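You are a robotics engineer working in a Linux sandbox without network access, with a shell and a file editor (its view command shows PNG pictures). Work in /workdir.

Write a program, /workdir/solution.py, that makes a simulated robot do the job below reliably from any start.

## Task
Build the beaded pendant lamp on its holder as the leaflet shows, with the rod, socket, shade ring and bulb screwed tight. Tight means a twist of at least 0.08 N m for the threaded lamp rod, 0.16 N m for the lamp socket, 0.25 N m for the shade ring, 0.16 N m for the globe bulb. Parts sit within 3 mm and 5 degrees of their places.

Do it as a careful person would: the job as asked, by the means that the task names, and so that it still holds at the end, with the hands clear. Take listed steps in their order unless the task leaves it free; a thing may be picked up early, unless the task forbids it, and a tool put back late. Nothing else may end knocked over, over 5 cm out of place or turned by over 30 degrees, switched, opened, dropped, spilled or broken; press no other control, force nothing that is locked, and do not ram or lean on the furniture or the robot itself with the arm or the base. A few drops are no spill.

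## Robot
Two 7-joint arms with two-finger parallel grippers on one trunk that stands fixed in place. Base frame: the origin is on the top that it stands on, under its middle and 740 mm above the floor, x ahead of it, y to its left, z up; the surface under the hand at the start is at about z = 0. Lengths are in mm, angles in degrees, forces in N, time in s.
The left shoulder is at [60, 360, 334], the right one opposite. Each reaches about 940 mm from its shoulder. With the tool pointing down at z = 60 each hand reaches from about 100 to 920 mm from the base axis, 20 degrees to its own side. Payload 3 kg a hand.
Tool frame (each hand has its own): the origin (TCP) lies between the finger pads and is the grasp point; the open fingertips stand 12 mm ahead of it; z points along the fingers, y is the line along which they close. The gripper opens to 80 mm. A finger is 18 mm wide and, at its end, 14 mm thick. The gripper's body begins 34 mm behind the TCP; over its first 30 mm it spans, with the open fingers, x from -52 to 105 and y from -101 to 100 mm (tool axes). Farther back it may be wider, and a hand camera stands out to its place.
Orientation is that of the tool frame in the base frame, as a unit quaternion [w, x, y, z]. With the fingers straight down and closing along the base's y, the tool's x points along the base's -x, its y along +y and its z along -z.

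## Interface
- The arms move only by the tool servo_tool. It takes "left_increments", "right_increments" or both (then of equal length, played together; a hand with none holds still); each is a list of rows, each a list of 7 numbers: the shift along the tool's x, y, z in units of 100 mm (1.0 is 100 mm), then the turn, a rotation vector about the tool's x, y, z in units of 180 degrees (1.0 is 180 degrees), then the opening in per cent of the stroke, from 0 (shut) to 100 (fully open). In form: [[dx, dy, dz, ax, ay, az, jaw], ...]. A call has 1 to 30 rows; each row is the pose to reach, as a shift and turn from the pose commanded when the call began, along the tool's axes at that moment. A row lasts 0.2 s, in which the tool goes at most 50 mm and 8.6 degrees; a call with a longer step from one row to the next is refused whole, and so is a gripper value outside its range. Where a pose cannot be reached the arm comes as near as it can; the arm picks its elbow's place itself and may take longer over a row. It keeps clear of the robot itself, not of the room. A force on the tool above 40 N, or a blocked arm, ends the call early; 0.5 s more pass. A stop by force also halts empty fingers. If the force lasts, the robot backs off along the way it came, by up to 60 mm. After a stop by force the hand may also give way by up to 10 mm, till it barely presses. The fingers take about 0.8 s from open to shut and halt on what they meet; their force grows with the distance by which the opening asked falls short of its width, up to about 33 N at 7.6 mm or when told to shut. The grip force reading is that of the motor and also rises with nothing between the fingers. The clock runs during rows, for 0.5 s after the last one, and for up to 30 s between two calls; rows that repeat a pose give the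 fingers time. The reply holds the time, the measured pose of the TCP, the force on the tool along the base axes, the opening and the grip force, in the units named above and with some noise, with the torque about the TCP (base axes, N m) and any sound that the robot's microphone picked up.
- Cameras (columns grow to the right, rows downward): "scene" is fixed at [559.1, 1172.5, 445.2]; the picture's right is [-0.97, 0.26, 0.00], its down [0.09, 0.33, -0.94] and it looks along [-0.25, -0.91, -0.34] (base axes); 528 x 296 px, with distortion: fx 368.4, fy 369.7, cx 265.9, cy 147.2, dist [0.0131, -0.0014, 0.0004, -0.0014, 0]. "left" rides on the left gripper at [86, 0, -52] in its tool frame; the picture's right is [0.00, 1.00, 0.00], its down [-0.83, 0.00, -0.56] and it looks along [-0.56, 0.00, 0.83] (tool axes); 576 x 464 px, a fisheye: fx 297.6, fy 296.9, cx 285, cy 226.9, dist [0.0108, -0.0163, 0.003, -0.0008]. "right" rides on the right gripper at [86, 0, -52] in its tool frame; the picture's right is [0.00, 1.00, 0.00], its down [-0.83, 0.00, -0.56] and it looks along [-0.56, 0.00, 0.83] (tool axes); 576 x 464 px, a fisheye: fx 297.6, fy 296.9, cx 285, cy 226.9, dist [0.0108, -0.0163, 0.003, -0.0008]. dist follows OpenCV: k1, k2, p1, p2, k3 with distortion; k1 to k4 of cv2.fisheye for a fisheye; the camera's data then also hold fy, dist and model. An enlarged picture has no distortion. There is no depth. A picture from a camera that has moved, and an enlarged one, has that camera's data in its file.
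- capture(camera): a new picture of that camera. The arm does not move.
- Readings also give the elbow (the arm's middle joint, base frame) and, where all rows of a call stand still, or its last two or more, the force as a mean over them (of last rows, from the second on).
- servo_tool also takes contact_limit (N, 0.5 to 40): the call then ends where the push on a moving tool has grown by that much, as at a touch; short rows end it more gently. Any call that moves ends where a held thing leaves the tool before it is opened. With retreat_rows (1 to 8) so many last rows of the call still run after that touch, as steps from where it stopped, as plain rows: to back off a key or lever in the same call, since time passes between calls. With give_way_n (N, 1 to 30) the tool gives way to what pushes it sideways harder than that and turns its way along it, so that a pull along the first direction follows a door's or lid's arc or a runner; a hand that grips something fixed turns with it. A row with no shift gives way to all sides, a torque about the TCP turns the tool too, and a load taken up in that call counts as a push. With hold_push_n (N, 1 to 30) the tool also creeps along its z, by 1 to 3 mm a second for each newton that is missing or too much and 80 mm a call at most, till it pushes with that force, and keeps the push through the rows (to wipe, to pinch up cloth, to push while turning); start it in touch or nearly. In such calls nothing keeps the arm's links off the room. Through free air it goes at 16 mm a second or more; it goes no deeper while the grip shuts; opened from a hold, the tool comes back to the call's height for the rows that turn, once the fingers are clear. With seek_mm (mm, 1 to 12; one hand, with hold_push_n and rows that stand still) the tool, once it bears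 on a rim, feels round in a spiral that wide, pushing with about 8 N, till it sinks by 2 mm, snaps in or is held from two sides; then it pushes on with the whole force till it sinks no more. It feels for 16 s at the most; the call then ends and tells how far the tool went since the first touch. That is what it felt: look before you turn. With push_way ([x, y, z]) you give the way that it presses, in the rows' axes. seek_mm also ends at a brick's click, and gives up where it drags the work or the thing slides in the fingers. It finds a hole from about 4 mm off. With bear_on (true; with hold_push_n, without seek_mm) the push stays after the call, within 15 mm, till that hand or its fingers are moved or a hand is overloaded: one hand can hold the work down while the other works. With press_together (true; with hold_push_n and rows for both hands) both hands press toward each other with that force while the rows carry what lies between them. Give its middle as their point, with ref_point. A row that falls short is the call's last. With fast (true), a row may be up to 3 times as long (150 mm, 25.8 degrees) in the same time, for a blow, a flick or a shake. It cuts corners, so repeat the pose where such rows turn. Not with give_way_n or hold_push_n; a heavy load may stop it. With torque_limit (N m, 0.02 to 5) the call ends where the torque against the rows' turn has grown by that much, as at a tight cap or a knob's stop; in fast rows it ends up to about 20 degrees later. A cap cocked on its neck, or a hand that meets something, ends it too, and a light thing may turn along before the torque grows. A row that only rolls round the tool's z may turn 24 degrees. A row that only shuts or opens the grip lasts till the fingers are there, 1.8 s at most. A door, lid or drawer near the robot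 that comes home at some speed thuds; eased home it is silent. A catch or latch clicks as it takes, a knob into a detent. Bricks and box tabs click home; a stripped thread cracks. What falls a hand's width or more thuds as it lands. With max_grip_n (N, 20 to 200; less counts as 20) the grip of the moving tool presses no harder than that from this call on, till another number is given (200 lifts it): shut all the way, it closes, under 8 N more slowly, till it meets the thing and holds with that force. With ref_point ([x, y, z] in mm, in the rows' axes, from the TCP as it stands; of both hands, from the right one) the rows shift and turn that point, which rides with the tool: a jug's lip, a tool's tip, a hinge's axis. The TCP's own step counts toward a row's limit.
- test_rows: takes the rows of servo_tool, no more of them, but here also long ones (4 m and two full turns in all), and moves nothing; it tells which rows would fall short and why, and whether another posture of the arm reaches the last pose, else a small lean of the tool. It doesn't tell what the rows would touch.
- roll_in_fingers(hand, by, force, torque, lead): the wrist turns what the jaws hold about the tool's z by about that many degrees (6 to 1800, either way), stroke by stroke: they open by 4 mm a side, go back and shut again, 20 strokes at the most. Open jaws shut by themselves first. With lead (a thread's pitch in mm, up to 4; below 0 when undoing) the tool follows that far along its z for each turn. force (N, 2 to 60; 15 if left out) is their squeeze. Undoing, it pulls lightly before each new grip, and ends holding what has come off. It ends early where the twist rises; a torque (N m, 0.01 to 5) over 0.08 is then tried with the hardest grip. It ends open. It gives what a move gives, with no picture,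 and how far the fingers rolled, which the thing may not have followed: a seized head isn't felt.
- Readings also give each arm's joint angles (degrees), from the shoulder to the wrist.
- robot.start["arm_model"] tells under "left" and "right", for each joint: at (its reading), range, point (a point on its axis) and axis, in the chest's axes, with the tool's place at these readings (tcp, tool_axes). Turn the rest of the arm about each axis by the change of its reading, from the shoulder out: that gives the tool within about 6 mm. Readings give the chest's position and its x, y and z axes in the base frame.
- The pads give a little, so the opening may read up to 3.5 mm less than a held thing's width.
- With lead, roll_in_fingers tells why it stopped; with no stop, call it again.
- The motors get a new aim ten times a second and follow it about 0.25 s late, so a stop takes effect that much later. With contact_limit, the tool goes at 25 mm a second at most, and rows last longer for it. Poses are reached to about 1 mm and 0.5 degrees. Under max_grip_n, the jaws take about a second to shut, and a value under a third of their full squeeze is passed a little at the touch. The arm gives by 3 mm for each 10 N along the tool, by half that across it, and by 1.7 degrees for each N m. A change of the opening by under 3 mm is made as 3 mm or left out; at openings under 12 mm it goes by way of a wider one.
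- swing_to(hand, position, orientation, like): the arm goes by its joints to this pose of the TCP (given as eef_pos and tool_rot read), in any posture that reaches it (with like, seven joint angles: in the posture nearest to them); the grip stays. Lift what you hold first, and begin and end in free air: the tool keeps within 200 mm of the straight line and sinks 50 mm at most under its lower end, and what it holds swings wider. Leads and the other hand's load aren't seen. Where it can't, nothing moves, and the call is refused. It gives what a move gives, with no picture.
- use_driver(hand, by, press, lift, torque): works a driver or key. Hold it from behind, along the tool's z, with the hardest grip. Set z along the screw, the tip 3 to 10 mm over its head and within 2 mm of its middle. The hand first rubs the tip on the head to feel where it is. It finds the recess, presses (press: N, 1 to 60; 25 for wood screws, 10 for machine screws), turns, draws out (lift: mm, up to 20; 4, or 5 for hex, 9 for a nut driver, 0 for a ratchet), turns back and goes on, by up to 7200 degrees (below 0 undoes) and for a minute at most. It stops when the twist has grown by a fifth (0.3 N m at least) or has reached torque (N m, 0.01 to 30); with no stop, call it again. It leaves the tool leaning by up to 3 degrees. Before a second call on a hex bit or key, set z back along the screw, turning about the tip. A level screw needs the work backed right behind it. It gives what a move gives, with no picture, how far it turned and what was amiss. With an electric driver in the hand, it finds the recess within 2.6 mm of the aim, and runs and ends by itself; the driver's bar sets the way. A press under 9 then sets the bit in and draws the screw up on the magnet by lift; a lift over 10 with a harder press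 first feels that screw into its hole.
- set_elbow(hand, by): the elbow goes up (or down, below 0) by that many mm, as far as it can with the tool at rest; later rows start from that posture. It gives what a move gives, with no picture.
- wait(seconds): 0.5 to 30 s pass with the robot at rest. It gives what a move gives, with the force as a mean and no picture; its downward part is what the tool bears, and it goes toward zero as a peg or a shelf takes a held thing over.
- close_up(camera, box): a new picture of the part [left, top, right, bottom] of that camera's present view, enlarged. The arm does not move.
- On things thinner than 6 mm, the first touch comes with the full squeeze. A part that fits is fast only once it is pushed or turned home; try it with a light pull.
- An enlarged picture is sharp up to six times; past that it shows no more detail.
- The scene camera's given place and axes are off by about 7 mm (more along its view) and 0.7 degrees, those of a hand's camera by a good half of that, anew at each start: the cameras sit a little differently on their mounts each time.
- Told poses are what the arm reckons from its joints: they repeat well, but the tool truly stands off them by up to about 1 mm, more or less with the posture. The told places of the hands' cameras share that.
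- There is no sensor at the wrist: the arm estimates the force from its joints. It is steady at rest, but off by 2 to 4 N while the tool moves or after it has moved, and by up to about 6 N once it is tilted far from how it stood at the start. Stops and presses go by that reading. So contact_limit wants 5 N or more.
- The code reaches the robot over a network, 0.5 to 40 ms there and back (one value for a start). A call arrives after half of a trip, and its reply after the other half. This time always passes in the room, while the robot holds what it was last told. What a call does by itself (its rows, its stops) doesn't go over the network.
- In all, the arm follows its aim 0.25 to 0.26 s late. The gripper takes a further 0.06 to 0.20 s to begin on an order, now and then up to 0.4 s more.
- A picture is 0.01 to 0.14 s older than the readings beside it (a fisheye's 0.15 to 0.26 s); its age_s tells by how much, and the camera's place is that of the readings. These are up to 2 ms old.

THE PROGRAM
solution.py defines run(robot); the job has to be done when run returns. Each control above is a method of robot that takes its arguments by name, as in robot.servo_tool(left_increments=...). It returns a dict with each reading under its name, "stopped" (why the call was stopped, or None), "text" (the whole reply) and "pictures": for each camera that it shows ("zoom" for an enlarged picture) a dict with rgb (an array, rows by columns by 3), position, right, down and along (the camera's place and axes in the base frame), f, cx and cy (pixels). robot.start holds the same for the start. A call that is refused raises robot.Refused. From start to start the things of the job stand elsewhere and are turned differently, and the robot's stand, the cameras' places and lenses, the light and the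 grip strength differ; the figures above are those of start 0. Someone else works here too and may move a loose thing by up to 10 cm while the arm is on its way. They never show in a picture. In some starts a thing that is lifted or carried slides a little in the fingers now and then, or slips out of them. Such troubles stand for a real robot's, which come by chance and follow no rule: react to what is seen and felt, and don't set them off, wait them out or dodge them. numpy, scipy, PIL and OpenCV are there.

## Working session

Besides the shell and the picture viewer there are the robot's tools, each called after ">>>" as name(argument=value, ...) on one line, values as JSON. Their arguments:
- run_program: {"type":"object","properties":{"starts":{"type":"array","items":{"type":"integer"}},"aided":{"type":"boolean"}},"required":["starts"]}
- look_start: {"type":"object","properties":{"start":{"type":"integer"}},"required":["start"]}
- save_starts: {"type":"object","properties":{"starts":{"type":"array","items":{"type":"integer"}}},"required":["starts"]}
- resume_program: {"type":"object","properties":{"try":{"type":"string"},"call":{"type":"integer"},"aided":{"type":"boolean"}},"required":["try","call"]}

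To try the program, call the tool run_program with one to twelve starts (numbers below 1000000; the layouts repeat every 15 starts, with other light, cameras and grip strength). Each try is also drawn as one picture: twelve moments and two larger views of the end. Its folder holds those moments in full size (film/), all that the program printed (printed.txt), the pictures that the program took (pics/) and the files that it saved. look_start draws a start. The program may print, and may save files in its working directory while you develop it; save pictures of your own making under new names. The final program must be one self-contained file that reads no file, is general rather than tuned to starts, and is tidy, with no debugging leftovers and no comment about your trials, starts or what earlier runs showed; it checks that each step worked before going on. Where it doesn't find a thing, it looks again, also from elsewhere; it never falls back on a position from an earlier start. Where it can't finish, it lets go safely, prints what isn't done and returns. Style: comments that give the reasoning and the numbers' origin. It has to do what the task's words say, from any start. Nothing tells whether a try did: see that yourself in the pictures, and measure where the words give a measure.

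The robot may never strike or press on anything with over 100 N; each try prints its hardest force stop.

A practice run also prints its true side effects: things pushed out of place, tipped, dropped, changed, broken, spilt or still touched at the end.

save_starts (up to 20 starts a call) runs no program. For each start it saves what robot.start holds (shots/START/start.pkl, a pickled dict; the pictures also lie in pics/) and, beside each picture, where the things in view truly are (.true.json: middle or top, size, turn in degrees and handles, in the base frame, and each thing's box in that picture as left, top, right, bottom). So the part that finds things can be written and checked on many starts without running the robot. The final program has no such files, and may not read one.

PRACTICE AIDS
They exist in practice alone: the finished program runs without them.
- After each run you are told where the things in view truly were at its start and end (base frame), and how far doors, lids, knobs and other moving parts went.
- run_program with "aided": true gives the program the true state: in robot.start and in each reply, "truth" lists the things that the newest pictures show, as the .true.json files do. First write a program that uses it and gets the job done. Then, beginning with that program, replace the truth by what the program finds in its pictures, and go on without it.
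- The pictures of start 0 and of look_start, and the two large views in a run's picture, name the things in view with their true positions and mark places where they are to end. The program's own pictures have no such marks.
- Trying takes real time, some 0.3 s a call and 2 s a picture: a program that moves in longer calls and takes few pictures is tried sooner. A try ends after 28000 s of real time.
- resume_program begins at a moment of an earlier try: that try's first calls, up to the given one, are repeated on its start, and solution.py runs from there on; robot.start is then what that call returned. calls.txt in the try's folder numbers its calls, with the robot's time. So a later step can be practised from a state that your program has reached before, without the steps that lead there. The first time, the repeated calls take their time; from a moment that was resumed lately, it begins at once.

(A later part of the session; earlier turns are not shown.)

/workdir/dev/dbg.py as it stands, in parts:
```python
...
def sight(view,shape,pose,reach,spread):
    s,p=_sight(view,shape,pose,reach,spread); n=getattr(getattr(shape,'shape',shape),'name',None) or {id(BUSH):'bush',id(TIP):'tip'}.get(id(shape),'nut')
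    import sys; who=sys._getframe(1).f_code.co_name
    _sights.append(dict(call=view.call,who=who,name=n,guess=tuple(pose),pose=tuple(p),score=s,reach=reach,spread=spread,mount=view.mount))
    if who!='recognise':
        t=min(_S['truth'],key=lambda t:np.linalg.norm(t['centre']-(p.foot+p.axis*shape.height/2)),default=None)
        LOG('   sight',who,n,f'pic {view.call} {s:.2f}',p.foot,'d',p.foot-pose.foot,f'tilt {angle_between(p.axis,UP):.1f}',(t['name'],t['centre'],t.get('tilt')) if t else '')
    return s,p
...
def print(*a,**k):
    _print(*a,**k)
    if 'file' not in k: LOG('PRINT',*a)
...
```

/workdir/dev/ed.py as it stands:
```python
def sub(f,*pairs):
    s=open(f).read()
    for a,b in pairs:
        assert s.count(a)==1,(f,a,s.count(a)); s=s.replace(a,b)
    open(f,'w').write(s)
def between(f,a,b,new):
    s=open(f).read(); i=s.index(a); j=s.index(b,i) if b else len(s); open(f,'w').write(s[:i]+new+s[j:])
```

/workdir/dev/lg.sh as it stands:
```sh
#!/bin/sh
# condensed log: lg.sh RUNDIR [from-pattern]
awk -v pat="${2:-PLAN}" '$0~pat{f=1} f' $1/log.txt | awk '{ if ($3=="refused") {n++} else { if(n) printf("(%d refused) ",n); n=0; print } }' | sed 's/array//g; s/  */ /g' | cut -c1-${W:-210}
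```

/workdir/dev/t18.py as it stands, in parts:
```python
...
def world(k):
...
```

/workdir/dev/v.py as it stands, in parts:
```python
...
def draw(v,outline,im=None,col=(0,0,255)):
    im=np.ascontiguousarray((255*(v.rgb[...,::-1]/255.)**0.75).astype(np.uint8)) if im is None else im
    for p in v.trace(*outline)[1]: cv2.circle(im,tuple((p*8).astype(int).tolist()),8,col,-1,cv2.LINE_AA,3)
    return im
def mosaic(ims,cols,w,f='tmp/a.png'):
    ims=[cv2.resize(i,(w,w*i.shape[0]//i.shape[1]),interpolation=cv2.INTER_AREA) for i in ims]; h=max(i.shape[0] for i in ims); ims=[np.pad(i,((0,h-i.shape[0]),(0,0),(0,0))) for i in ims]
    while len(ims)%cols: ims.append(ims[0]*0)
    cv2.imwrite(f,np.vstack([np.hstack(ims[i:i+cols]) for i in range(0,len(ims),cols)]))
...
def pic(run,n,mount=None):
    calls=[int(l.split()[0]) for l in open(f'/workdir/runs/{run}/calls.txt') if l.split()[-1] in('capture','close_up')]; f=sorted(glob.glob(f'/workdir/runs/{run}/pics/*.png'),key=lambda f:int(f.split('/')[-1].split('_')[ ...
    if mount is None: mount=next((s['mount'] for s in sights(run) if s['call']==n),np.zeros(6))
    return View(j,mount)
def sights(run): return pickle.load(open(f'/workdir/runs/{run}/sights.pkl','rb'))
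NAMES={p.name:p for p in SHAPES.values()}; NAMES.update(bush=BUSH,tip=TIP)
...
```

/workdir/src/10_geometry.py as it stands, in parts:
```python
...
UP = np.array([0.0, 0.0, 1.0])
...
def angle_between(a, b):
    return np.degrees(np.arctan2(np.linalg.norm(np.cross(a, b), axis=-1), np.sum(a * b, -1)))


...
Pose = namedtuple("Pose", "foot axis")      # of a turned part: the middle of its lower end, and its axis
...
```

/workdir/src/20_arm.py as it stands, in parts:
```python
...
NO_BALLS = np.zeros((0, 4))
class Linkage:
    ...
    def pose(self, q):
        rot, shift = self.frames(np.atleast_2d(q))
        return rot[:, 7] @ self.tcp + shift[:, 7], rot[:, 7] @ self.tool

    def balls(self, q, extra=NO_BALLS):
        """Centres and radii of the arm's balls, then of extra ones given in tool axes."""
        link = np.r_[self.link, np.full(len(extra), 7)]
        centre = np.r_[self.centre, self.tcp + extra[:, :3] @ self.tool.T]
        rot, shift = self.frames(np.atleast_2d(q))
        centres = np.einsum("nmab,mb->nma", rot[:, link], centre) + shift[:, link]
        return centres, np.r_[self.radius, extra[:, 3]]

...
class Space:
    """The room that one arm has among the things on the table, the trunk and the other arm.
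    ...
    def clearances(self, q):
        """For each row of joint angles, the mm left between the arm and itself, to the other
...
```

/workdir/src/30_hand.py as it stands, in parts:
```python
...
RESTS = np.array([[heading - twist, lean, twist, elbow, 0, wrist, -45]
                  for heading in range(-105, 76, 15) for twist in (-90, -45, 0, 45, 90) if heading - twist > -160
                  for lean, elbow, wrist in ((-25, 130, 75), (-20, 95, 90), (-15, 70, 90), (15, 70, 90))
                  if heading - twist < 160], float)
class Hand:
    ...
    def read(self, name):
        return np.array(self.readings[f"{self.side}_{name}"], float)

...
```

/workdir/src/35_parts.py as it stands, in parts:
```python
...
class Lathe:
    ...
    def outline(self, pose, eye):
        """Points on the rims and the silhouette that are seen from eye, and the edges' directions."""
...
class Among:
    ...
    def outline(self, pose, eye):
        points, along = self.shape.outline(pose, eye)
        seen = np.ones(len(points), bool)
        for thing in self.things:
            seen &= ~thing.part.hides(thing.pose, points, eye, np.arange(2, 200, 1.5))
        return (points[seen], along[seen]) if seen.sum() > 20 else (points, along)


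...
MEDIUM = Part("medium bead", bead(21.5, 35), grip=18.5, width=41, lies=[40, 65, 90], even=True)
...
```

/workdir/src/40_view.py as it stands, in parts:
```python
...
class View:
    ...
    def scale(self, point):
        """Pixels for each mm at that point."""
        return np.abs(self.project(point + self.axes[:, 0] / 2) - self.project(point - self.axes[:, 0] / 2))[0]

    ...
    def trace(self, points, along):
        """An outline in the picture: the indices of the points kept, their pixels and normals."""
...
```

```bash
cd /workdir && W=260 dev/lg.sh runs/038_start36 'PLAN socket \\[' | head -70; grep -n refused runs/038_start36/log.txt | head -20 | cut -c1-330
```

```text
[508 692s] PLAN socket [ 138.5 -246.2 -0.1] left (-15, True)
(10 refused) [518 714s] travel failed left [ 88.4 25.7 -7.2 123.5 6.3 16.9 -5.1] [ 82.7 27.4 -0.1 124.4 -0.7 13.2 1.3]
[524 719s] test_rows (row 1: the arm would meet the robot's body; short by 5.0 mm and 0.0 d (([ 41., 8., 78., 179.]), ([ 74., 28., 9., 122., 16., 20., -55.]), ([ 31., -15., -0., 70., -0., 90., -45.]))
(10 refused) [532 730s] travel failed left [ 28.3 47.7 53.4 113.3 -35.2 39.9 -62.5] [ 23.4 53.6 59.4 112.5 -44.7 43.4 -57.1]
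[536 734s] test_rows (row 1: the arm would meet the robot's body; short by 5.0 mm and 0.0 d (([ 63., 9., 104., 177.]), ([ 24., 50., 57., 118., -57., 33., -7.]), ([ 31., -15., -0., 70., -0., 90., -45.]))
[540 737s] test_rows (row 1: the arm would meet the robot's body; short by 6.0 mm and 0.0 d (([ 59., 7., 81., 201.]), ([ 38., 38., 41., 120., -52., 24., 25.]), ([ 31., -15., -0., 70., -0., 90., -45.]))
[540 737s] come_to left None NOT FIRST
[540 737s] PRINT socket: the left arm finds no way to it
[543 740s] PLAN socket [ 138.5 -246.2 -0.1] left (40, True)
(10 refused) [551 756s] travel failed left [ 30.8 45.7 47. 110.2 5.5 43.3 68.3] [ 31.3 47. 46.6 109.6 9.8 44. 70.3]
(10 refused) [558 763s] travel failed left [ 61.4 35.5 13.2 107.2 40. 52.4 52.1] [ 75.4 35. -2. 106.4 50.2 58. 46.7]
[563 767s] test_rows (row 6: the arm would meet the robot's body; short by 5.0 mm and 0.0 d (([ 50., 11., 92., 165.]), ([ 33., 41., 46., 119., 26., 27., 74.]), ([ 31., -15., -0., 70., -0., 90., -45.]))
[563 767s] come_to left None NOT FIRST
[563 767s] PRINT socket: the left arm finds no way to it
[566 770s] PLAN socket [ 138.5 -246.2 -0.1] left (40, True)
(10 refused) [574 784s] travel failed left [ 34.3 42.4 42.9 110.2 16.9 42.7 68. ] [ 35.5 44.1 42.1 109.3 16. 44.9 66.3]
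[577 786s] test_rows (row 6: the arm would meet the robot's body; short by 6.0 mm and 0.0 d (([ 51., 10., 92., 165.]), ([ 34., 40., 44., 119., 28., 27., 72.]), ([ 31., -15., -0., 70., -0., 90., -45.]))
[577 786s] come_to left None NOT FIRST
[577 786s] PRINT socket: the left arm finds no way to it
[580 790s] PLAN socket [ 138.5 -246.2 -0.1] left (47, True)
(10 refused) [587 804s] travel failed left [ 31.1 42.6 45.7 114.5 27.5 37.6 66.2] [ 31.5 44.9 45. 113.2 27.5 38.9 63.2]
[587 804s] come_to left None NOT FIRST
[587 804s] PRINT socket: the left arm finds no way to it
[590 807s] PLAN socket [ 138.5 -246.2 -0.1] left (47, True)
(10 refused) [596 821s] travel failed left [ 29.5 38.3 47.4 113.9 27.5 43.8 66.9] [ 32.6 47.5 44. 107.6 19.8 48.3 62.2]
[596 821s] come_to left None NOT FIRST
[596 821s] PRINT socket: the left arm finds no way to it
[601 826s] PRINT Not done: socket, shade, shade ring, bulb
160:[512 704s] refused swing_to it found no way there; nothing left [ 83.  27.  -0. 124.  -1.  13.   1.] (array([ 62.,  10.,  40., 209.]), array([ 84.,   6., -23., 117.,   4.,  47., -20.]), array([ 31., -15.,  -0.,  70.,  -0.,  90., -45.]))
161:[513 705s] refused swing_to it found no way there; nothing left [ 83.  27.  -0. 124.  -1.  13.   1.] (array([ 62.,  10.,  40., 209.]), array([ 86.,  17., -14., 120.,   3.,  31., -10.]), array([ 31., -15.,  -0.,  70.,  -0.,  90., -45.]))
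162:[514 711s] refused swing_to it found no way there; nothing left [ 83.  27.  -0. 124.  -1.  13.   1.] (array([ 62.,  10.,  40., 209.]), array([ 88.,  26.,  -7., 124.,   6.,  17.,  -5.]), array([ 31., -15.,  -0.,  70.,  -0.,  90., -45.]))
163:[514 711s] refused swing_to it found no way there; nothing left [ 86.  26.  -4. 124.   3.  15.  -2.] (array([ 63.,   9.,  47., 212.]), array([ 88.,  26.,  -7., 124.,   6.,  17.,  -5.]), array([ 31., -15.,  -0.,  70.,  -0.,  90., -45.]))
164:[515 712s] refused swing_to it found no way there; nothing left [ 83.  27.  -0. 124.  -1.  13.   1.] (array([ 62.,  10.,  40., 209.]), array([ 88.,  26.,  -7., 124.,   6.,  17.,  -5.]), array([ 31., -15.,  -0.,  70.,  -0.,  90., -45.]))
165:[515 712s] refused swing_to it found no way there; nothing left [ 86.  27.  -4. 124.   3.  15.  -2.] (array([ 63.,   9.,  47., 212.]), array([ 88.,  26.,  -7., 124.,   6.,  17.,  -5.]), array([ 31., -15.,  -0.,  70.,  -0.,  90., -45.]))
166:[516 712s] refused swing_to it found no way there; nothing left [ 83.  27.  -0. 124.  -1.  13.   1.] (array([ 62.,  10.,  40., 209.]), array([ 88.,  26.,  -7., 124.,   6.,  17.,  -5.]), array([ 31., -15.,  -0.,  70.,  -0.,  90., -45.]))
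167:[516 712s] refused swing_to it found no way there; nothing left [ 86.  27.  -4. 124.   3.  15.  -2.] (array([ 63.,   9.,  47., 212.]), array([ 88.,  26.,  -7., 124.,   6.,  17.,  -5.]), array([ 31., -15.,  -0.,  70.,  -0.,  90., -45.]))
168:[517 713s] refused swing_to it found no way there; nothing left [ 83.  27.  -0. 124.  -1.  13.   1.] (array([ 62.,  10.,  40., 209.]), array([ 88.,  26.,  -7., 124.,   6.,  17.,  -5.]), array([ 31., -15.,  -0.,  70.,  -0.,  90., -45.]))
169:[517 713s] refused swing_to it found no way there; nothing left [ 86.  27.  -4. 124.   3.  15.  -2.] (array([ 63.,   9.,  47., 212.]), array([ 88.,  26.,  -7., 124.,   6.,  17.,  -5.]), array([ 31., -15.,  -0.,  70.,  -0.,  90., -45.]))
172:[525 721s] refused swing_to it found no way there; nothing left [ 23.  54.  59. 113. -45.  43. -57.] (array([ 40.,   9., 109., 168.]), array([ 32.,  24.,  31., 118.,   4.,  54., -80.]), array([ 31., -15.,  -0.,  70.,  -0.,  90., -45.]))
173:[526 722s] refused swing_to it found no way there; nothing left [ 23.  54.  59. 113. -45.  43. -57.] (array([ 40.,   9., 109., 168.]), array([ 28.,  39.,  45., 116., -20.,  48., -68.]), array([ 31., -15.,  -0.,  70.,  -0.,  90., -45.]))
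174:[527 726s] refused swing_to it found no way there; nothing left [ 23.  54.  59. 113. -45.  43. -57.] (array([ 40.,   9., 109., 168.]), array([ 32.,  42.,  46., 115., -24.,  42., -69.]), array([ 31., -15.,  -0.,  70.,  -0.,  90., -45.]))
175:[528 726s] refused swing_to it found no way there; nothing left [ 23.  54.  59. 113. -45.  43. -57.] (array([ 40.,   9., 109., 168.]), array([ 28.,  48.,  53., 113., -35.,  43., -63.]), array([ 31., -15.,  -0.,  70.,  -0.,  90., -45.]))
176:[529 728s] refused swing_to it found no way there; nothing left [ 23.  54.  59. 113. -45.  43. -57.] (array([ 40.,   9., 109., 168.]), array([ 28.,  48.,  53., 113., -35.,  40., -62.]), array([ 31., -15.,  -0.,  70.,  -0.,  90., -45.]))
177:[529 728s] refused swing_to it found no way there; nothing left [ 26.  51.  56. 113. -40.  42. -60.] (array([ 40.,  10., 107., 167.]), array([ 28.,  48.,  53., 113., -35.,  40., -62.]), array([ 31., -15.,  -0.,  70.,  -0.,  90., -45.]))
178:[530 729s] refused swing_to it found no way there; nothing left [ 23.  54.  59. 113. -45.  43. -57.] (array([ 40.,   9., 109., 168.]), array([ 28.,  48.,  53., 113., -35.,  40., -62.]), array([ 31., -15.,  -0.,  70.,  -0.,  90., -45.]))
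179:[530 729s] refused swing_to it found no way there; nothing left [ 26.  51.  56. 113. -40.  42. -60.] (array([ 40.,  10., 107., 167.]), array([ 28.,  48.,  53., 113., -35.,  40., -62.]), array([ 31., -15.,  -0.,  70.,  -0.,  90., -45.]))
180:[531 730s] refused swing_to it found no way there; nothing left [ 23.  54.  59. 113. -45.  43. -57.] (array([ 40.,   9., 109., 168.]), array([ 28.,  48.,  53., 113., -35.,  40., -62.]), array([ 31., -15.,  -0.,  70.,  -0.,  90., -45.]))
181:[531 730s] refused swing_to it found no way there; nothing left [ 26.  51.  56. 113. -40.  42. -60.] (array([ 40.,  10., 107., 167.]), array([ 28.,  48.,  53., 113., -35.,  40., -62.]), array([ 31., -15.,  -0.,  70.,  -0.,  90., -45.]))
```

```bash
cd /workdir && cat dev/v.py dev/t14.py dev/t18.py; python dev/t14.py 038_start22 340 379 388 410
```

```text
import pickle,glob,sys,time
exec(''.join(open(f).read() for f in sorted(glob.glob('/workdir/src/[1234]*.py'))))
np.set_printoptions(precision=2,suppress=True,linewidth=200)
def draw(v,outline,im=None,col=(0,0,255)):
    im=np.ascontiguousarray((255*(v.rgb[...,::-1]/255.)**0.75).astype(np.uint8)) if im is None else im
    for p in v.trace(*outline)[1]: cv2.circle(im,tuple((p*8).astype(int).tolist()),8,col,-1,cv2.LINE_AA,3)
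    return im
def mosaic(ims,cols,w,f='tmp/a.png'):
    ims=[cv2.resize(i,(w,w*i.shape[0]//i.shape[1]),interpolation=cv2.INTER_AREA) for i in ims]; h=max(i.shape[0] for i in ims); ims=[np.pad(i,((0,h-i.shape[0]),(0,0),(0,0))) for i in ims]
    while len(ims)%cols: ims.append(ims[0]*0)
    cv2.imwrite(f,np.vstack([np.hstack(ims[i:i+cols]) for i in range(0,len(ims),cols)]))
def tool(d):
    st=d['st']; return np.array(st[d['side']+'_eef_pos']),Rotation.from_quat(np.roll(st[d['side']+'_tool_rot'],-1)).as_matrix()
SHAPES={'threaded lamp rod':ROD,'pendant canopy':CANOPY,'brass collar':COLLAR,'large ribbed bead':LARGE,'medium ribbed bead':MEDIUM,'small ribbed bead':SMALL,'socket cup':CUP,'lamp socket':SOCKET,'drum shade':SHADE,'shade ring':RING,'globe bulb':BULB}
def survey(k): return pickle.load(open(glob.glob(f'/workdir/runs/02[01]_start{k}/survey.pkl')[0],'rb'))
_S={}
def robot_balls(k,st):
    if k not in _S: S=pickle.load(open(f'/workdir/shots/{k%15}/start.pkl','rb')); _S[k]=[Linkage(S,s) for s in('left','right')]
    out=[TRUNK]
    for a,s in zip(_S[k],('left','right')):
        c,r=a.balls(np.array(st[s+'_joint angles']),finger_balls(st[s+'_gripper_width'])); out.append(np.c_[c[0],r])
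    return np.concatenate(out)
import json
def pic(run,n,mount=None):
    calls=[int(l.split()[0]) for l in open(f'/workdir/runs/{run}/calls.txt') if l.split()[-1] in('capture','close_up')]; f=sorted(glob.glob(f'/workdir/runs/{run}/pics/*.png'),key=lambda f:int(f.split('/')[-1].split('_')[0]))[3:][calls.index(n)]; j=json.load(open(f[:-4]+'.json')); j['rgb']=cv2.imread(f)[...,::-1].copy()
    if mount is None: mount=next((s['mount'] for s in sights(run) if s['call']==n),np.zeros(6))
    return View(j,mount)
def sights(run): return pickle.load(open(f'/workdir/runs/{run}/sights.pkl','rb'))
NAMES={p.name:p for p in SHAPES.values()}; NAMES.update(bush=BUSH,tip=TIP)
def bright(v): return np.ascontiguousarray((255*(v.rgb[...,::-1]/255.)**0.75).astype(np.uint8))
exec(open('dev/v.py').read())
run=sys.argv[1]; S=sights(run); ims=[]
for n in map(int,sys.argv[2:]):
    v=pic(run,n); ss=[s for s in S if s['call']==n]; im=bright(v)
    if ss:
        s=max(ss,key=lambda s:s['score']); print(n,s['name'],round(s['score'],2),s['pose'])
        if s['name'] in NAMES: draw(v,NAMES[s['name']].outline(Pose(*s['pose']),v.place),im)
    ims.append(im)
mosaic(ims,3,420)
# offline planning of all steps for the true layouts
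import sys,glob,pickle,time
exec(''.join(open(f).read() for f in sorted(glob.glob('/workdir/src/*.py'))))
np.set_printoptions(precision=0,suppress=True,linewidth=200)
SH={'threaded lamp rod':ROD,'pendant canopy':CANOPY,'brass collar':COLLAR,'large ribbed bead':LARGE,'medium ribbed bead':MEDIUM,'small ribbed bead':SMALL,'socket cup':CUP,'lamp socket':SOCKET,'drum shade':SHADE,'shade ring':RING,'globe bulb':BULB}
def setup(k):
    try: return pickle.load(open(f'tmp/world{k}.pkl','rb'))
    except FileNotFoundError: pass
    D=pickle.load(open(glob.glob(f'/workdir/runs/02[01]_start{k}/survey.pkl')[0],'rb'))
    S=pickle.load(open(f'/workdir/shots/{k}/start.pkl','rb')); L=[Linkage(S,s) for s in('left','right')]
    vs={'left':[],'right':[]}; T=[]
    for d in D:
        balls=[TRUNK]
        for a,s in zip(L,vs):
            c,r=a.balls(np.array(d['st'][s+'_joint angles']),finger_balls(80)); balls.append(np.c_[c[0],r])
        vs[d['side']].append(View(d['full'],np.zeros(6),np.concatenate(balls)))
        for t in d['truth']:
            if t['name'] in SH and not any(u['name']==t['name'] and apart(u['centre'],t['centre'])<3 for u in T): T.append(t)
    looks=[(v,materials(v,top_colour(vs[s]))) for s in vs for v in vs[s]]
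    W=dict(T=T,holder=best_place(looks,HOLDER_MARKS,np.arange(0,180,2)),leaf=best_place(looks,LEAFLET_MARKS,np.arange(0,360,2)),top=table_top(looks))
    sc,p,y,_=calibrate([v for v in vs['right'] if v.unhidden(W['holder'][1])],*W['holder'][1:]); W['holder2']=(p,y)
    pickle.dump(W,open(f'tmp/world{k}.pkl','wb')); return W
def world(k):
    W=setup(k)
    class Rb: start=pickle.load(open(f'/workdir/shots/{k}/start.pkl','rb'))
    b=Builder(Rb); s=b.scene; s.holder,yaw=W['holder2']
    s.holder=np.array([202.,244,0] if k in(0,3) else [270,-85.5,0] if k==11 else [270,14.5,0])
    s.board=Box(s.holder,turn(UP,yaw),[162,162,37]); s.top=W['top']
    _,place,ly=W['leaf']; axes=turn(UP,ly)@turn([0,1,0],LEAN); s.fixed=[Box(place+axes@[80,0,148],axes,[180,440,317])]
    s.loose=[Thing(SH[t['name']],Pose(at_height(t['centre'],SH[t['name']].stands),UP)) for t in W['T']]
    bulb,rod=(next(t.pose for t in s.loose if t.part is p) for p in(BULB,ROD)); s.holes={BULB:bulb,ROD:rod}
    x,y,_=way=unit(at_height(rod.foot-bulb.foot,0)); s.fixed.append(Box(at_height(bulb.foot,0)+24*way,turn(UP,np.degrees(np.arctan2(y,x))),[134,56,52]))
    return b,W
if __name__=='__main__':
  for k in map(int,sys.argv[1:]):
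    b,W=world(k); s=b.scene; out=[]; t0=time.time()
    for step in STEPS:
        if step.part in s.missing(): out.append('?'); th=None
        else:
            th=b.find(step.part); h,lean,direct=b.plan(th,step)
            while not h and b.hands[0].leeway<8:
                for x in b.hands: x.leeway+=2.5
                h,lean,direct=b.plan(th,step); out.append('+')
            c=b.ways_to_take(h,th,lean)[0].cost if h and b.ways_to_take(h,th,lean) else -1
            out.append(f"{step.part.name[:4]}:{h.side[0] if h else 'NONE'}{lean or ''}{'' if direct else '!'}({c:.0f})"); s.forget(th,0)
        for x in b.hands: x.leeway=0
        s.built.append(Thing(step.part,Pose(s.holder+step.seat*UP,UP))); b.done+=1
        if step.lead: out[-1]+='['+','.join(f'{w[0].cost:.0f}' if w else '-' for w in (b.ways_to_take(h,s.built[-1],0,85) for h in b.hands))+']'
    print(k,f"{W['holder'][0]:.2f} {W['leaf'][0]:.2f}",' '.join(out),f'{time.time()-t0:.0f}s',flush=True)
340 socket cup 0.5 (array([356.98, 344.92,  -0.01]), array([ 0., -0.,  1.]))
379 medium bead 0.54 (array([378.46, 351.99,  16.59]), array([-0.96, -0.11,  0.24]))
388 medium bead 0.65 (array([368.08, 333.65,  12.16]), array([-0.44,  0.8 ,  0.42]))
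410 medium bead 0.55 (array([266.68,  14.09, 240.6 ]), array([0.17, 0.05, 0.98]))
```

View /workdir/tmp/a.png

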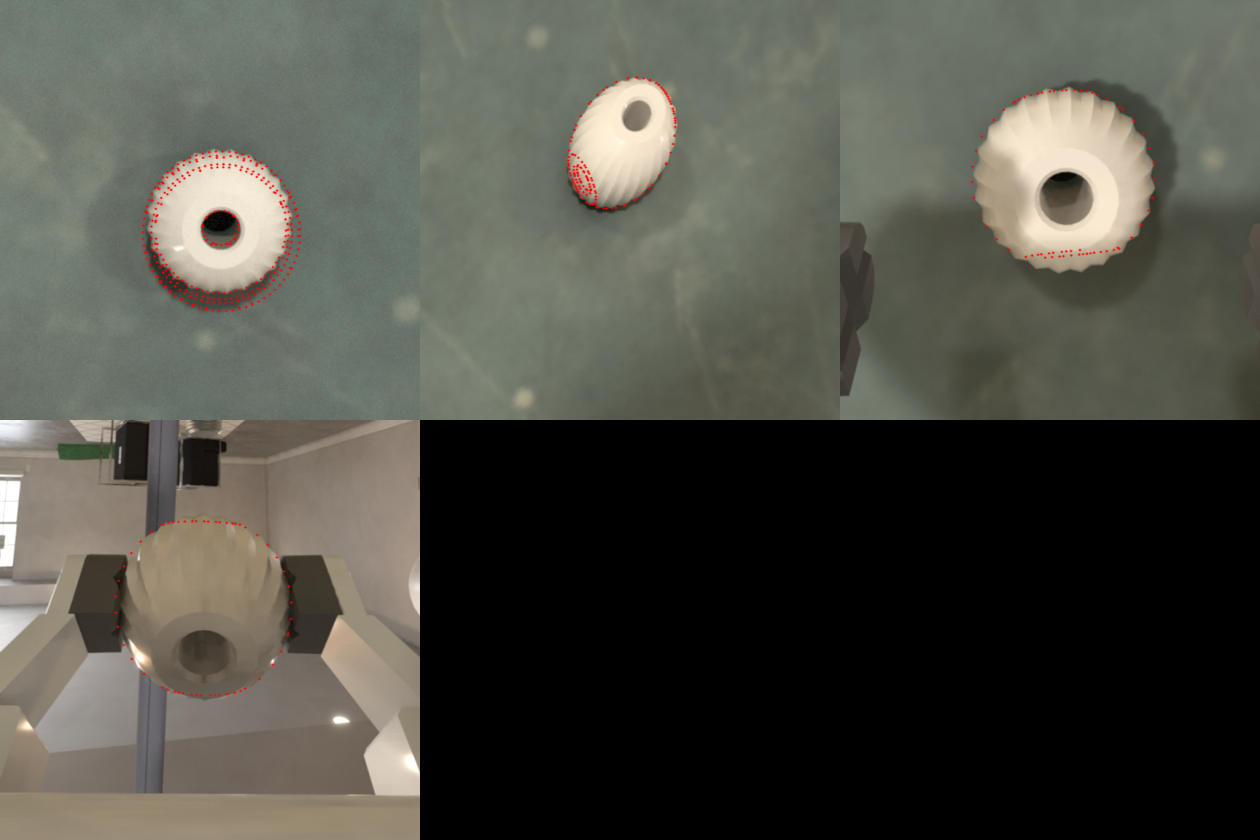

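```bash
cd /workdir && cat > dev/t19.py <<'E'
exec(open('dev/v.py').read())
run='038_start22'; S=sights(run); ims=[]
for n in (340,379,388):
    v=pic(run,n)
    for s in S:
        if s['call']==n and s['name'] in NAMES:
            p=Pose(*s['pose']); e=len(v.trace(*NAMES[s['name']].outline(p,v.place))[0])
            print(n,s['name'],round(s['score'],2),e,round(angle_between(p.axis,UP)),p.foot)
    for part in (MEDIUM,):
        g=Pose(np.array([360,347.5,0.]),UP); sc,p=sight(v,part,g,8,(8,.5,.1)); e=len(v.trace(*part.outline(p,v.place))[0]); print('  upright',sc,e,p.foot, v.scale(p.foot))
        ims.append(draw(v,part.outline(p,v.place)))
mosaic(ims,3,576)
E
python dev/t19.py
```

```text
340 small bead 0.48 193 0 [359.53 346.9    0.06]
340 shade ring 0.38 286 0 [359.22 346.27   0.03]
340 bulb 0.3 73 0 [362.15 355.75   5.97]
340 socket 0.29 410 0 [362.16 348.76   0.  ]
340 collar 0.42 259 0 [357.64 344.86  -0.03]
340 socket cup 0.5 321 0 [356.98 344.92  -0.01]
340 medium bead 0.48 97 99 [374.46 336.89  24.14]
340 medium bead 0.43 114 102 [377.05 342.31  25.03]
340 medium bead 0.46 112 101 [378.11 348.2   24.86]
340 medium bead 0.43 108 99 [374.86 358.25  24.06]
  upright 0.6048850141153622 189 [360.52 347.66  -0.24] 4.452319349936488
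379 small bead 0.46 194 0 [354.71 345.78   0.05]
379 shade ring 0.3 324 0 [353.28 348.93  -0.03]
379 bulb 0.23 150 0 [373.79 356.95   5.98]
379 socket 0.24 448 0 [372.56 357.04  -0.04]
379 collar 0.31 271 0 [343.86 338.75   0.01]
379 socket cup 0.34 351 0 [352.75 344.23  -0.02]
379 medium bead 0.54 127 76 [378.46 351.99  16.59]
379 medium bead 0.5 115 91 [376.12 338.54  21.14]
379 medium bead 0.53 142 78 [369.12 335.31  17.7 ]
379 medium bead 0.47 119 100 [355.46 365.43  24.48]
  upright 0.7084756021798694 188 [359.15 348.65  -0.25] 2.966959414598591
388 medium bead 0.65 64 65 [368.08 333.65  12.16]
  upright 0.6915488413667549 193 [359.79 348.53  -0.1 ] 5.1046479372215
```

View /workdir/tmp/a.png

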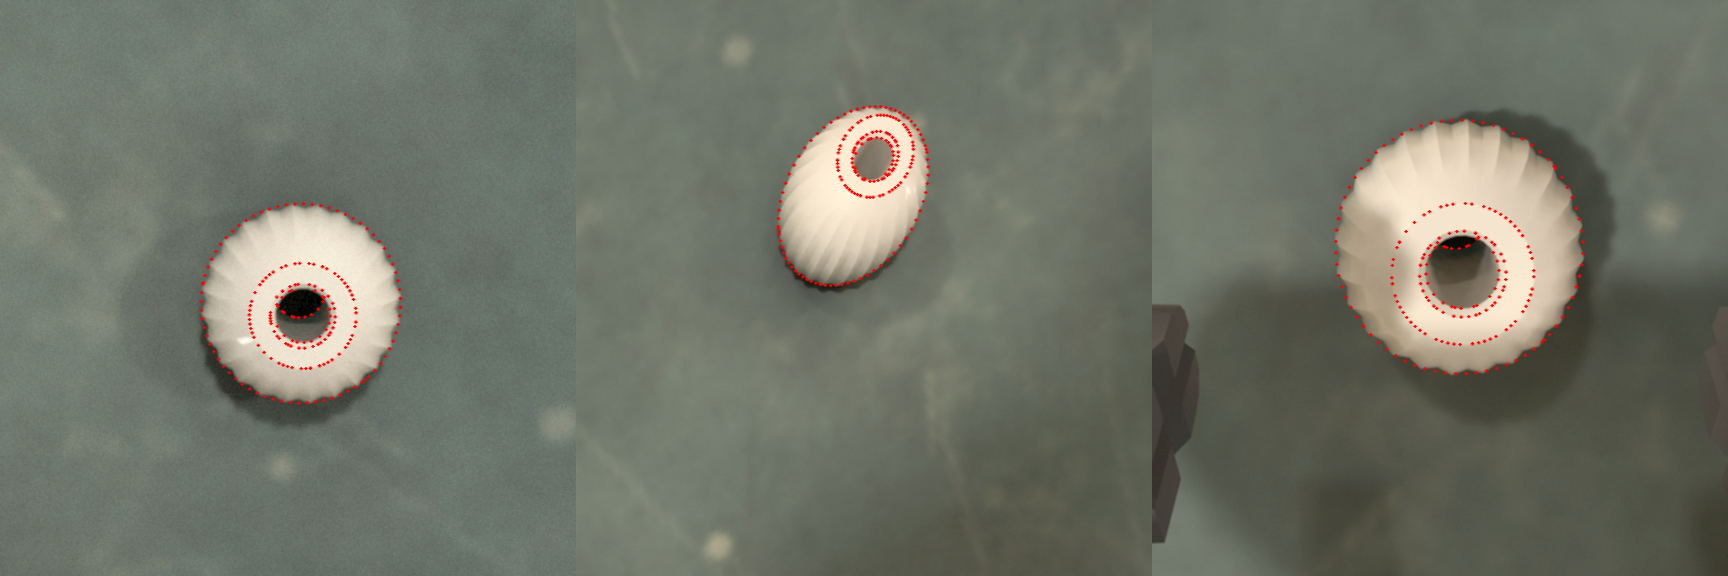

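```bash
cd /workdir && for r in runs/03[5-8]_start*; do grep -H -A14 'slipped out' $r/log.txt | grep -E 'slipped|blob.*\(|PLAN' | sed 's/array//g; s/  */ /g' | cut -c1-170; done; grep -B8 'slipped out' runs/038_start36/log.txt | grep -E 'close_in|left the tool' | cut -c1-200; W=200 dev/lg.sh runs/038_start22 | head -12; grep -n -B12 -A12 'jaws shut' runs/038_start22/log.txt | sed 's/array//g; s/  */ /g' | cut -c1-200
```

```text
runs/038_start22/log.txt:[331 471s] PRINT medium bead: it slipped out of the fingers
runs/038_start22/log.txt-[340 478s] blob [360. 350.] 21 pic 340 ('socket cup', ([357. , 344.9, -0. ]), 0) 0.5
runs/038_start22/log.txt-[359 497s] blob [ 235. -155.] 25 pic 359 ('socket cup', ([ 234.7, -152.2, 0. ]), 0) 0.8
runs/038_start36/log.txt:[159 295s] PRINT canopy: it slipped out of the fingers
runs/038_start36/log.txt-[168 303s] blob [445. 470.] 60 pic 168 ('canopy', ([447.2, 470.2, 0.2]), 0) 0.93
runs/038_start36/log.txt-[168 303s] PLAN canopy [447.2 470.2 0.2] left (0, True)
runs/038_start36/log.txt-[203 344s] PLAN collar [371. 32. 0.1] left (0, True)
runs/038_start36/log.txt:[217 372s] PRINT collar: it slipped out of the fingers
runs/038_start36/log.txt-[227 381s] blob [ 375. -120.] 14 pic 227 ('collar', ([ 373.4, -119.8, 0. ]), 0) 0.93
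runs/038_start36/log.txt-[227 381s] PLAN collar [274. 146.3 0.1] right (0, True)
runs/038_start36/log.txt-[265 419s] PLAN large bead [212.3 286.3 -0.2] right (0, True)
runs/038_start36/log.txt:[459 642s] PRINT socket cup: it slipped out of the fingers
runs/038_start36/log.txt-[468 649s] blob [ 285. -115.] 25 pic 468 ('socket cup', ([ 289.2, -112.1, -0.4]), 0) 0.88
runs/038_start36/log.txt-[468 649s] PLAN socket cup [ 289.2 -112.1 -0.4] right (0, True)
runs/038_start36/log.txt-[508 692s] PLAN socket [ 138.5 -246.2 -0.1] left (-15, True)
[154 288s]    sight close_in canopy pic 154 0.78 [446.1 470.3   0.6] d [-1.7  0.4  0.3] tilt 0.1 ('pendant canopy', [447.0, 471.0, 20.0], 0)
[159 295s]    servo_tool left [445.9, 470.1, 94.5] w 0.0 F [0.2, 0.8, -1.0] stopped in row 5 (left hand): the held thing left the tool; the commanded pose is now the measured one   
[211 364s]    sight close_in collar pic 211 0.85 [370.6  29.3   0.4] d [-0.4 -2.7  0.4] tilt 0.0 ('brass collar', [370.0, 31.0, 6.0], 0)
[217 372s]    swing_to left [387.7, -49.3, 149.7] w 0.0 F [-1.8, -0.3, 1.5] stopped (left hand): the held thing left the tool; the commanded pose is now the measured one ['heard: thud']  
[453 633s]    sight close_in socket cup pic 453 0.77 [ 282.7 -160.4    0.2] d [-0.8 -1.7  0.5] tilt 0.0 ('socket cup', [283.0, -159.0, 7.0], 0)
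[459 642s]    swing_to left [287.5, -107.8, 192.5] w 0.0 F [0.7, 0.5, 0.7] stopped (left hand): the held thing left the tool; the commanded pose is now the measured one ['heard: thud']  
[104 80s] PLAN rod [ 400.1 -314.7 14. ] left (0, True)
[110 96s] come_to left (20, ([ 399.9, -314.7, 195. ]), ([ 62., 46., 2., 69., -2., 64., -14.]), 'off', 2) 
[112 97s] sight close_in rod pic 112 0.63 [ 399.4 -314.4 13.9] d [-0.7 0.3 -0.1] tilt 0.5 ('threaded lamp rod', [400.0, -314.0, 111.0], 0)
[121 108s] come_to left (18, ([269.8, 14.4, 211. ]), ([ 60., -13., -2., 153., -0., 40., -11.]), 'off', 2) 
[126 110s] sight see_lamp bush pic 126 0.85 [269.3 14.5 0.4] d [-0.4 -0.1 0.4] tilt 0.0 ('brass collar', [374.0, 110.0, 6.0], 0)
[129 113s] sight see_hold rod pic 129 0.65 [267.4 12.6 58.9] d [-1.7 -1.7 -0.9] tilt 0.9 ('threaded lamp rod', [269.0, 14.0, 157.0], 0)
[132 114s] sight see_hold nut pic 132 0.84 [267.8 13.4 58.8] d [0.4 0.8 0.5] tilt 0.9 ('threaded lamp rod', [269.0, 14.0, 157.0], 0)
[132 114s] hold [ -0.8 -0.7 182.6] [-0.011, 0.001, -1.0] w 9.5
[136 118s] let go at [270.1 14.7 29.9]
[140 122s] sight check_seat rod pic 140 0.60 [269.2 13.5 26.2] d [-0.1 -1. -1.8] tilt 0.2 ('threaded lamp rod', [270.0, 15.0, 125.0], 0)
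[144 126s] come_to left (16, ([269.3, 14.5, 209. ]), ([ 58., -13., 1., 154., 0., 39., -9.]), 'off', 0) 
[146 127s] sight close_in rod pic 146 0.60 [268.9 13.1 27.8] d [-0.4 -1.4 -0.2] tilt 0.5 ('threaded lamp rod', [270.0, 15.0, 125.0], 0)
71-[160 284s] come_to left (25, ([402.9, 477. , 41.7]), ([ -16., 13., -2., 161., 3., 6., -169.]), 'off', 6) 
72-[162 285s] sight close_in canopy pic 162 0.74 [402.8 477.9 0.5] d [-0.1 0.9 0.2] tilt 0.0 ('pendant canopy', [403.0, 478.0, 20.0], 0)
73-[172 297s] come_to left (27, ([269.7, 14.7, 190. ]), ([ 61., -10., -2., 155., -1., 36., -171.]), 'off', 0) 
74-[177 300s] sight see_lamp tip pic 177 0.84 [270.2 14.7 21.5] d [ 0.9 0.2 -0.5] tilt 0.0 ('threaded lamp rod', [270.0, 15.0, 119.0], 0)
75-[182 304s] sight see_hold canopy pic 182 0.60 [270. 14.1 240.8] d [ 0.1 -0.6 0.2] tilt 0.4 ('pendant canopy', [270.0, 14.0, 260.0], 0)
76-[182 304s] hold [ 0.7 0.4 41.2] [0.007, 0.001, -1.0] w 27.4
77-[186 311s] let go at [269.8 14. 149.4]
78-[187 313s] servo_tool left [269.5, 14.7, 190.6] w 37.6 F [0.5, -0.4, 0.0] ['heard: thud'] 
79-[191 315s] sight check_seat canopy pic 191 0.77 [269.1 15.2 18.7] d [-1.1 0.6 0.7] tilt 0.3 ('pendant canopy', [270.0, 15.0, 38.0], 0)
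80-[191 315s] PLAN collar [374.2 109. -0.1] left (0, True)
81-[197 323s] come_to left (29, ([374.2, 109. , 13.4]), ([ 40., 22., -1., 152., 2., 5., -121.]), 'off', 2) 
82-[200 324s] sight close_in collar pic 200 0.91 [373.5 109.8 0.4] d [-0.7 0.8 0.5] tilt 0.0 ('brass collar', [374.0, 110.0, 6.0], 0)
83:[203 329s] PRINT collar: the jaws shut to 0.0 mm, which is not its width
84-[211 342s] come_to right (11, ([391.7, 112.8, 330.3]), ([41., 20., 11., 90., 8., 93., 17.]), 'off', 1) 
85-[211 342s] look_from [385. 140. 0.] ('right', ([392. , 113.1, 330.2]))
86-[214 343s] blob [385. 55.] 14 pic 214 ('collar', ([387.7, 58. , 0. ]), 0) 0.96
87-[214 343s] PLAN collar [387.7 58. 0. ] right (-15, True)
88-[220 356s] come_to right (31, ([387.8, 58. , 15.4]), ([ 19., 41., 31., 117., -23., 44., -147.]), 'off', 1) 
89-[223 356s] sight close_in collar pic 223 0.88 [388. 57. -0.1] d [ 0.2 -1. -0.1] tilt 0.0 ('brass collar', [388.0, 58.0, 6.0], 0)
90-[232 367s] come_to right (21, ([270. , 14.9, 190. ]), ([ 23., 0., 36., 139., 5., 55., -165.]), 'off', 1) 
91-[237 369s] sight see_lamp tip pic 237 0.05 [270.3 8.5 22. ] d [ 0.6 -6.1 0. ] tilt 0.0 ('threaded lamp rod', [270.0, 15.0, 119.0], 0)
92-[243 373s] sight see_hold collar pic 243 0.72 [269.6 14.5 241.8] d [ 0.5 -0.9 0.5] tilt 0.2 ('brass collar', [269.0, 16.0, 248.0], 0)
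93-[243 373s] hold [ 3.3 0.9 14.2] [-0.261, 0.002, -0.965] w 23.2
94-[245 379s] let go at [270.1 14.5 174.7]
95-[246 380s] servo_tool right [269.9, 15.6, 189.3] w 33.1 F [-0.8, 0.4, 1.2] ['heard: thud'] 
```

```bash
cd /workdir && cat > dev/t20.py <<'E'
import sys; sys.argv=sys.argv[:1]
exec(open('dev/t18.py').read().split("if __name__")[0])
np.set_printoptions(precision=0,suppress=True,linewidth=200)
b,W=world(6); L,R=b.hands
def pairs(ql,qr,n=3):
    c,r=L.linkage.balls(np.array(ql,float)); d,s=R.linkage.balls(np.array(qr,float))
    g=np.linalg.norm(c[0][:,None]-d[0],axis=2)-r[:,None]-s
    for k in np.argsort(g.ravel())[:n]:
        i,j=divmod(k,len(s)); print('   ',round(g[i,j]),'L',i,L.linkage.link[i],c[0][i],r[i],'R',j,R.linkage.link[j],d[0][j],s[j])
qr=[31,-15,0,70,0,90,-45]
for ql in ([74,28,9,122,16,20,-55],[24,50,57,118,-57,33,-7],[38,38,41,120,-52,24,25],[88,26,-7,124,6,17,-5],[28,48,53,113,-35,40,-62],[30.8,45.7,47,110.2,5.5,43.3,68.3]):
    print(ql,L.linkage.pose(np.array(ql,float))[0]); pairs(ql,qr)
ql=np.array([74,28,9,122,16,20,-55.])
c,r=L.linkage.balls(ql); sp=Space(R.linkage,[],np.c_[c[0],r],80,NO_BALLS); cl=sp.clearances(RESTS)[:,1]
for i in np.argsort(-cl)[:12]: print(RESTS[i],round(cl[i]),R.linkage.pose(RESTS[i])[0])
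E
python dev/t20.py; grep -E 'come_to|test_rows|PLAN' runs/037_start21/log.txt | tail -42 | sed 's/array//g; s/  */ /g' | cut -c1-220
```

```text
[74, 28, 9, 122, 16, 20, -55] [[ 131. -244.   98.]]
    32 L 43 7 [ 124. -274.  154.] 18.0 R 5 0 [  60. -360.  164.] 58.0
    32 L 41 7 [ 107. -263.  154.] 18.0 R 5 0 [  60. -360.  164.] 58.0
    38 L 44 7 [ 128. -269.  176.] 18.0 R 5 0 [  60. -360.  164.] 58.0
[24, 50, 57, 118, -57, 33, -7] [[ 130. -244.   99.]]
    31 L 43 7 [ 123. -274.  155.] 18.0 R 5 0 [  60. -360.  164.] 58.0
    32 L 41 7 [ 106. -263.  155.] 18.0 R 5 0 [  60. -360.  164.] 58.0
    37 L 44 7 [ 126. -269.  177.] 18.0 R 5 0 [  60. -360.  164.] 58.0
[38, 38, 41, 120, -52, 24, 25] [[ 144. -244.   94.]]
    39 L 41 7 [ 133. -273.  150.] 18.0 R 5 0 [  60. -360.  164.] 58.0
    42 L 41 7 [ 133. -273.  150.] 18.0 R 0 0 [  60. -360.   95.] 66.0
    42 L 42 7 [ 133. -267.  173.] 18.0 R 5 0 [  60. -360.  164.] 58.0
[88, 26, -7, 124, 6, 17, -5] [[ 162. -240.  111.]]
    39 L 50 7 [  80. -239.  166.] 25.0 R 5 0 [  60. -360.  164.] 58.0
    44 L 45 7 [  86. -232.  193.] 32.0 R 5 0 [  60. -360.  164.] 58.0
    50 L 50 7 [  80. -239.  166.] 25.0 R 0 0 [  60. -360.   95.] 66.0
[28, 48, 53, 113, -35, 40, -62] [[ 147. -244.   95.]]
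    40 L 43 7 [ 124. -264.  151.] 18.0 R 5 0 [  60. -360.  164.] 58.0
    44 L 44 7 [ 129. -262.  174.] 18.0 R 5 0 [  60. -360.  164.] 58.0
    44 L 43 7 [ 124. -264.  151.] 18.0 R 0 0 [  60. -360.   95.] 66.0
[30.8, 45.7, 47, 110.2, 5.5, 43.3, 68.3] [[ 147. -245.  105.]]
    50 L 50 7 [ 186. -320.  156.] 25.0 R 5 0 [  60. -360.  164.] 58.0
    52 L 38 7 [ 110. -242.  200.] 23.0 R 5 0 [  60. -360.  164.] 58.0
    55 L 50 7 [ 186. -320.  156.] 25.0 R 0 0 [  60. -360.   95.] 66.0
[-90. -25.   0. 130.   0.  75. -45.] 24 [[  60. -781.  428.]]
[-90. -20.   0.  95.   0.  90. -45.] 24 [[  60. -817.  661.]]
[-90. -15.   0.  70.   0.  90. -45.] 24 [[  60. -816.  829.]]
[-90.  15.   0.  70.   0.  90. -45.] 24 [[   60. -1002.   535.]]
[-90. -25.  45. 130.   0.  75. -45.] 24 [[ 358. -669.  376.]]
[-90. -20.  45.  95.   0.  90. -45.] 24 [[ 443. -668.  607.]]
[-90. -15.  45.  70.   0.  90. -45.] 24 [[ 462. -655.  786.]]
[-90.  15.  45.  70.   0.  90. -45.] 24 [[ 462. -842.  578.]]
[-90. -25.  90. 130.   0.  75. -45.] 24 [[ 482. -399.  250.]]
[-90. -20.  90.  95.   0.  90. -45.] 24 [[ 602. -308.  476.]]
[-90. -15.  90.  70.   0.  90. -45.] 24 [[ 629. -267.  682.]]
[-90.  15.  90.  70.   0.  90. -45.] 24 [[ 629. -453.  682.]]
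[333 486s] PLAN collar [300.1 247.9 -0.2] right (0, True)
[339 497s] come_to right (23, ([300.1, 247.9, 13.3]), ([ 73., 46., -5., 100., 6., 34., -18.])) 
[351 509s] come_to right (24, ([270.1, 15.5, 190. ]), ([ 64., -6., -4., 150., -1., 36., -8.])) 
[367 523s] PLAN small bead [304.4 306.5 -0.2] right (0, True)
[372 530s] come_to right (20, ([304.4, 306.5, 14.8]), ([65., 54., 5., 84., -7., 42., -9.])) 
[384 542s] come_to right (25, ([270.1, 15.6, 190. ]), ([ 65., -6., -4., 150., -1., 36., -9.])) 
[402 558s] PLAN socket cup [ 283.3 -158.4 -0.4] left (0, True)
[408 570s] come_to left (29, ([ 283.3, -158.4, 13.1]), ([ 77., 36., -9., 121., 13., 23., 9.])) 
[423 584s] come_to left (18, ([270.3, 15.1, 214.1]), ([ 70., -14., -12., 153., -4., 40., 12.])) 
[441 598s] PLAN socket [ 138.2 -245.7 -0.1] left (-15, True)
[445 606s] test_rows left hand would fall short: row 1, 2, 3, 4, 5, 6 (row 1: the arm would meet the robot's body; short by 6.0 mm and 0.0 degrees; no clear posture reaches the last
[448 607s] test_rows left hand would fall short: row 1, 2, 3, 4, 5, 6 (row 1: the arm would meet the robot's body; short by 6.0 mm and 0.0 degrees; no clear posture reaches the last
[451 609s] test_rows left hand would fall short: row 1, 2, 3, 4, 5, 6 (row 1: the arm would meet the robot's body; short by 6.0 mm and 0.0 degrees; no clear posture reaches the last
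[455 611s] test_rows left hand would fall short: row 1, 2, 3, 4, 5, 6 (row 1: the arm would meet the robot's body; short by 6.0 mm and 0.0 degrees; no clear posture reaches the last
[461 617s] test_rows left hand would fall short: row 1, 2, 3, 4, 5, 6 (row 1: the arm would meet the robot's body; short by 6.0 mm and 0.0 degrees; no clear posture reaches the last
[464 618s] test_rows left hand would fall short: row 1, 2, 3, 4, 5, 6 (row 1: the arm would meet the robot's body; short by 6.0 mm and 0.0 degrees; no clear posture reaches the last
[467 620s] test_rows left hand would fall short: row 1, 2, 3, 4, 5, 6 (row 1: the arm would meet the robot's body; short by 6.0 mm and 0.0 degrees; no clear posture reaches the last
[470 622s] test_rows left hand would fall short: row 1, 2, 3, 4, 5, 6 (row 1: the arm would meet the robot's body; short by 6.0 mm and 0.0 degrees; no clear posture reaches the last
[473 623s] test_rows left hand would fall short: row 1, 2, 3, 4, 5, 6 (row 1: the arm would meet the robot's body; short by 6.0 mm and 0.0 degrees; no clear posture reaches the last
[476 625s] test_rows left hand would fall short: row 1, 2, 3, 4, 5, 6 (row 1: the arm would meet the robot's body; short by 6.0 mm and 0.0 degrees; no clear posture reaches the last
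[476 625s] come_to left None NOT FIRST
[479 628s] PLAN socket [ 138.2 -245.7 -0.1] left (40, True)
[533 679s] come_to left None NOT FIRST
[536 682s] PLAN socket [ 138.2 -245.7 -0.1] left (40, True)
[588 727s] come_to left None NOT FIRST
[591 730s] PLAN socket [ 138.2 -245.7 -0.1] left (47, True)
[642 776s] come_to left (22, ([ 138.2, -245.7, 39.9]), ([ 43., 47., 33., 111., 43., 36., 52.])) NOT FIRST
[657 791s] come_to left (14, ([269.6, 15.8, 250.1]), ([ 21., 12., 34., 119., 6., 97., 15.])) 
[679 808s] come_to left (19, ([271.9, 15.4, 248. ]), ([ 23., -22., 36., 151., 17., 48., 7.])) 
[691 923s] PLAN shade [ 423.3 -197.3 -0. ] left (0, True)
[695 930s] come_to left (18, ([ 355.5, -187.7, 31. ]), ([ 55., 40., 7., 109., -8., 31., -31.])) 
[709 944s] come_to left (16, ([269.3, -53.1, 250.4]), ([ 54., -8., 9., 141., 2., 47., 62.])) 
[726 959s] PLAN shade ring [ 196.4 -372.1 0.2] left (-15, True)
[735 986s] come_to left None NOT FIRST
[738 989s] PLAN shade ring [ 196.4 -372.1 0.2] right (-15, True)
[759 1041s] come_to right (71, ([ 200.3, -372.6, 15.6]), ([-41., 31., 50., 168., 106., -20., 91.])) NOT FIRST
[772 1055s] come_to right (29, ([266.7, 17.3, 244.7]), ([ -9., -44., 75., 145., 34., 54., 69.])) 
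[793 1074s] come_to right (25, ([270.3, 14.7, 241.5]), ([ -7., -32., 68., 145., 37., 54., 21.])) 
[805 1171s] PLAN bulb [ 400.2 -371.7 6.5] right (0, True)
[810 1177s] come_to right (38, ([ 400.2, -371.7, 59.5]), ([ 6., 7., -6., 165., 6., 7., 12.])) 
[824 1191s] come_to right (16, ([269.9, 15.2, 293.4]), ([ 71., -18., -10., 144., -4., 53., 14.])) 
[845 1208s] come_to right (18, ([270. , 14.7, 292. ]), ([ 70., -18., -9., 144., -3., 54., 1.])) 
```

```bash
cd /workdir && ls -t dev | head -20; ls runs/036*; cat $(ls -t dev/e*.py | grep -v ed.py | head -1); head -c 1500 runs/036*/printed.txt
```

```text
t20.py
t19.py
dbg.py
t21.py
t18.py
e33.py
t17.py
t16.py
t15.py
t14.py
t13.py
ed.py
t12.py
t11.py
t10.py
e32.py
v.py
t9.py
e31.py
lg.sh
calls.txt
film
film.png
log.txt
pics
printed.txt
probe.pkl
solution.py

def run(robot):
    robot=_Robot(robot); b=Builder(robot); L,R=b.hands; data=[]
    solids=[Slab(280)]
    for h in b.hands: h.move(at_height(h.place,max(390,h.place[2])))
    L.move(opening=57)
    for heading in (49,-5):
      out=turn(UP,heading)[:,0]
      for lean,yaws in ((0,(0,45,90,180)),(20,(0,45)),(30,(0,30)),(40,(0,30,60)),(50,(0,30)),(-15,(180,135)),(-25,(180,150))):
        for yaw in yaws:
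            ax=pointing_down(np.array([heading+yaw+0.]),lean); p=L.base+330*out+400*UP
            ways=L.approaches(p[None],ax,0,solids)
            ways=[w for w in ways if abs(w.there[4])<90 and abs(w.there[2])<60]
            if not(ways and L.come_to(ways,solids)): LOG('no way',lean,yaw); continue
            pts=[L.base+330*out+20*UP]+[L.base+(200-4*k)*out+20*UP for k in range(29)]
            rows=[[*(L.aim_axes.T@(q-L.aim)/100).tolist(),0,0,0,L.opening/.8] for q in pts]
            t=robot._r.test_rows(left_increments=rows)['text']
            data.append(dict(q=L.joints,pts=pts,axes=L.aim_axes,text=t,lean=lean,yaw=yaw,heading=heading,start=L.aim))
    pickle.dump(data,open('probe.pkl','wb'))
```

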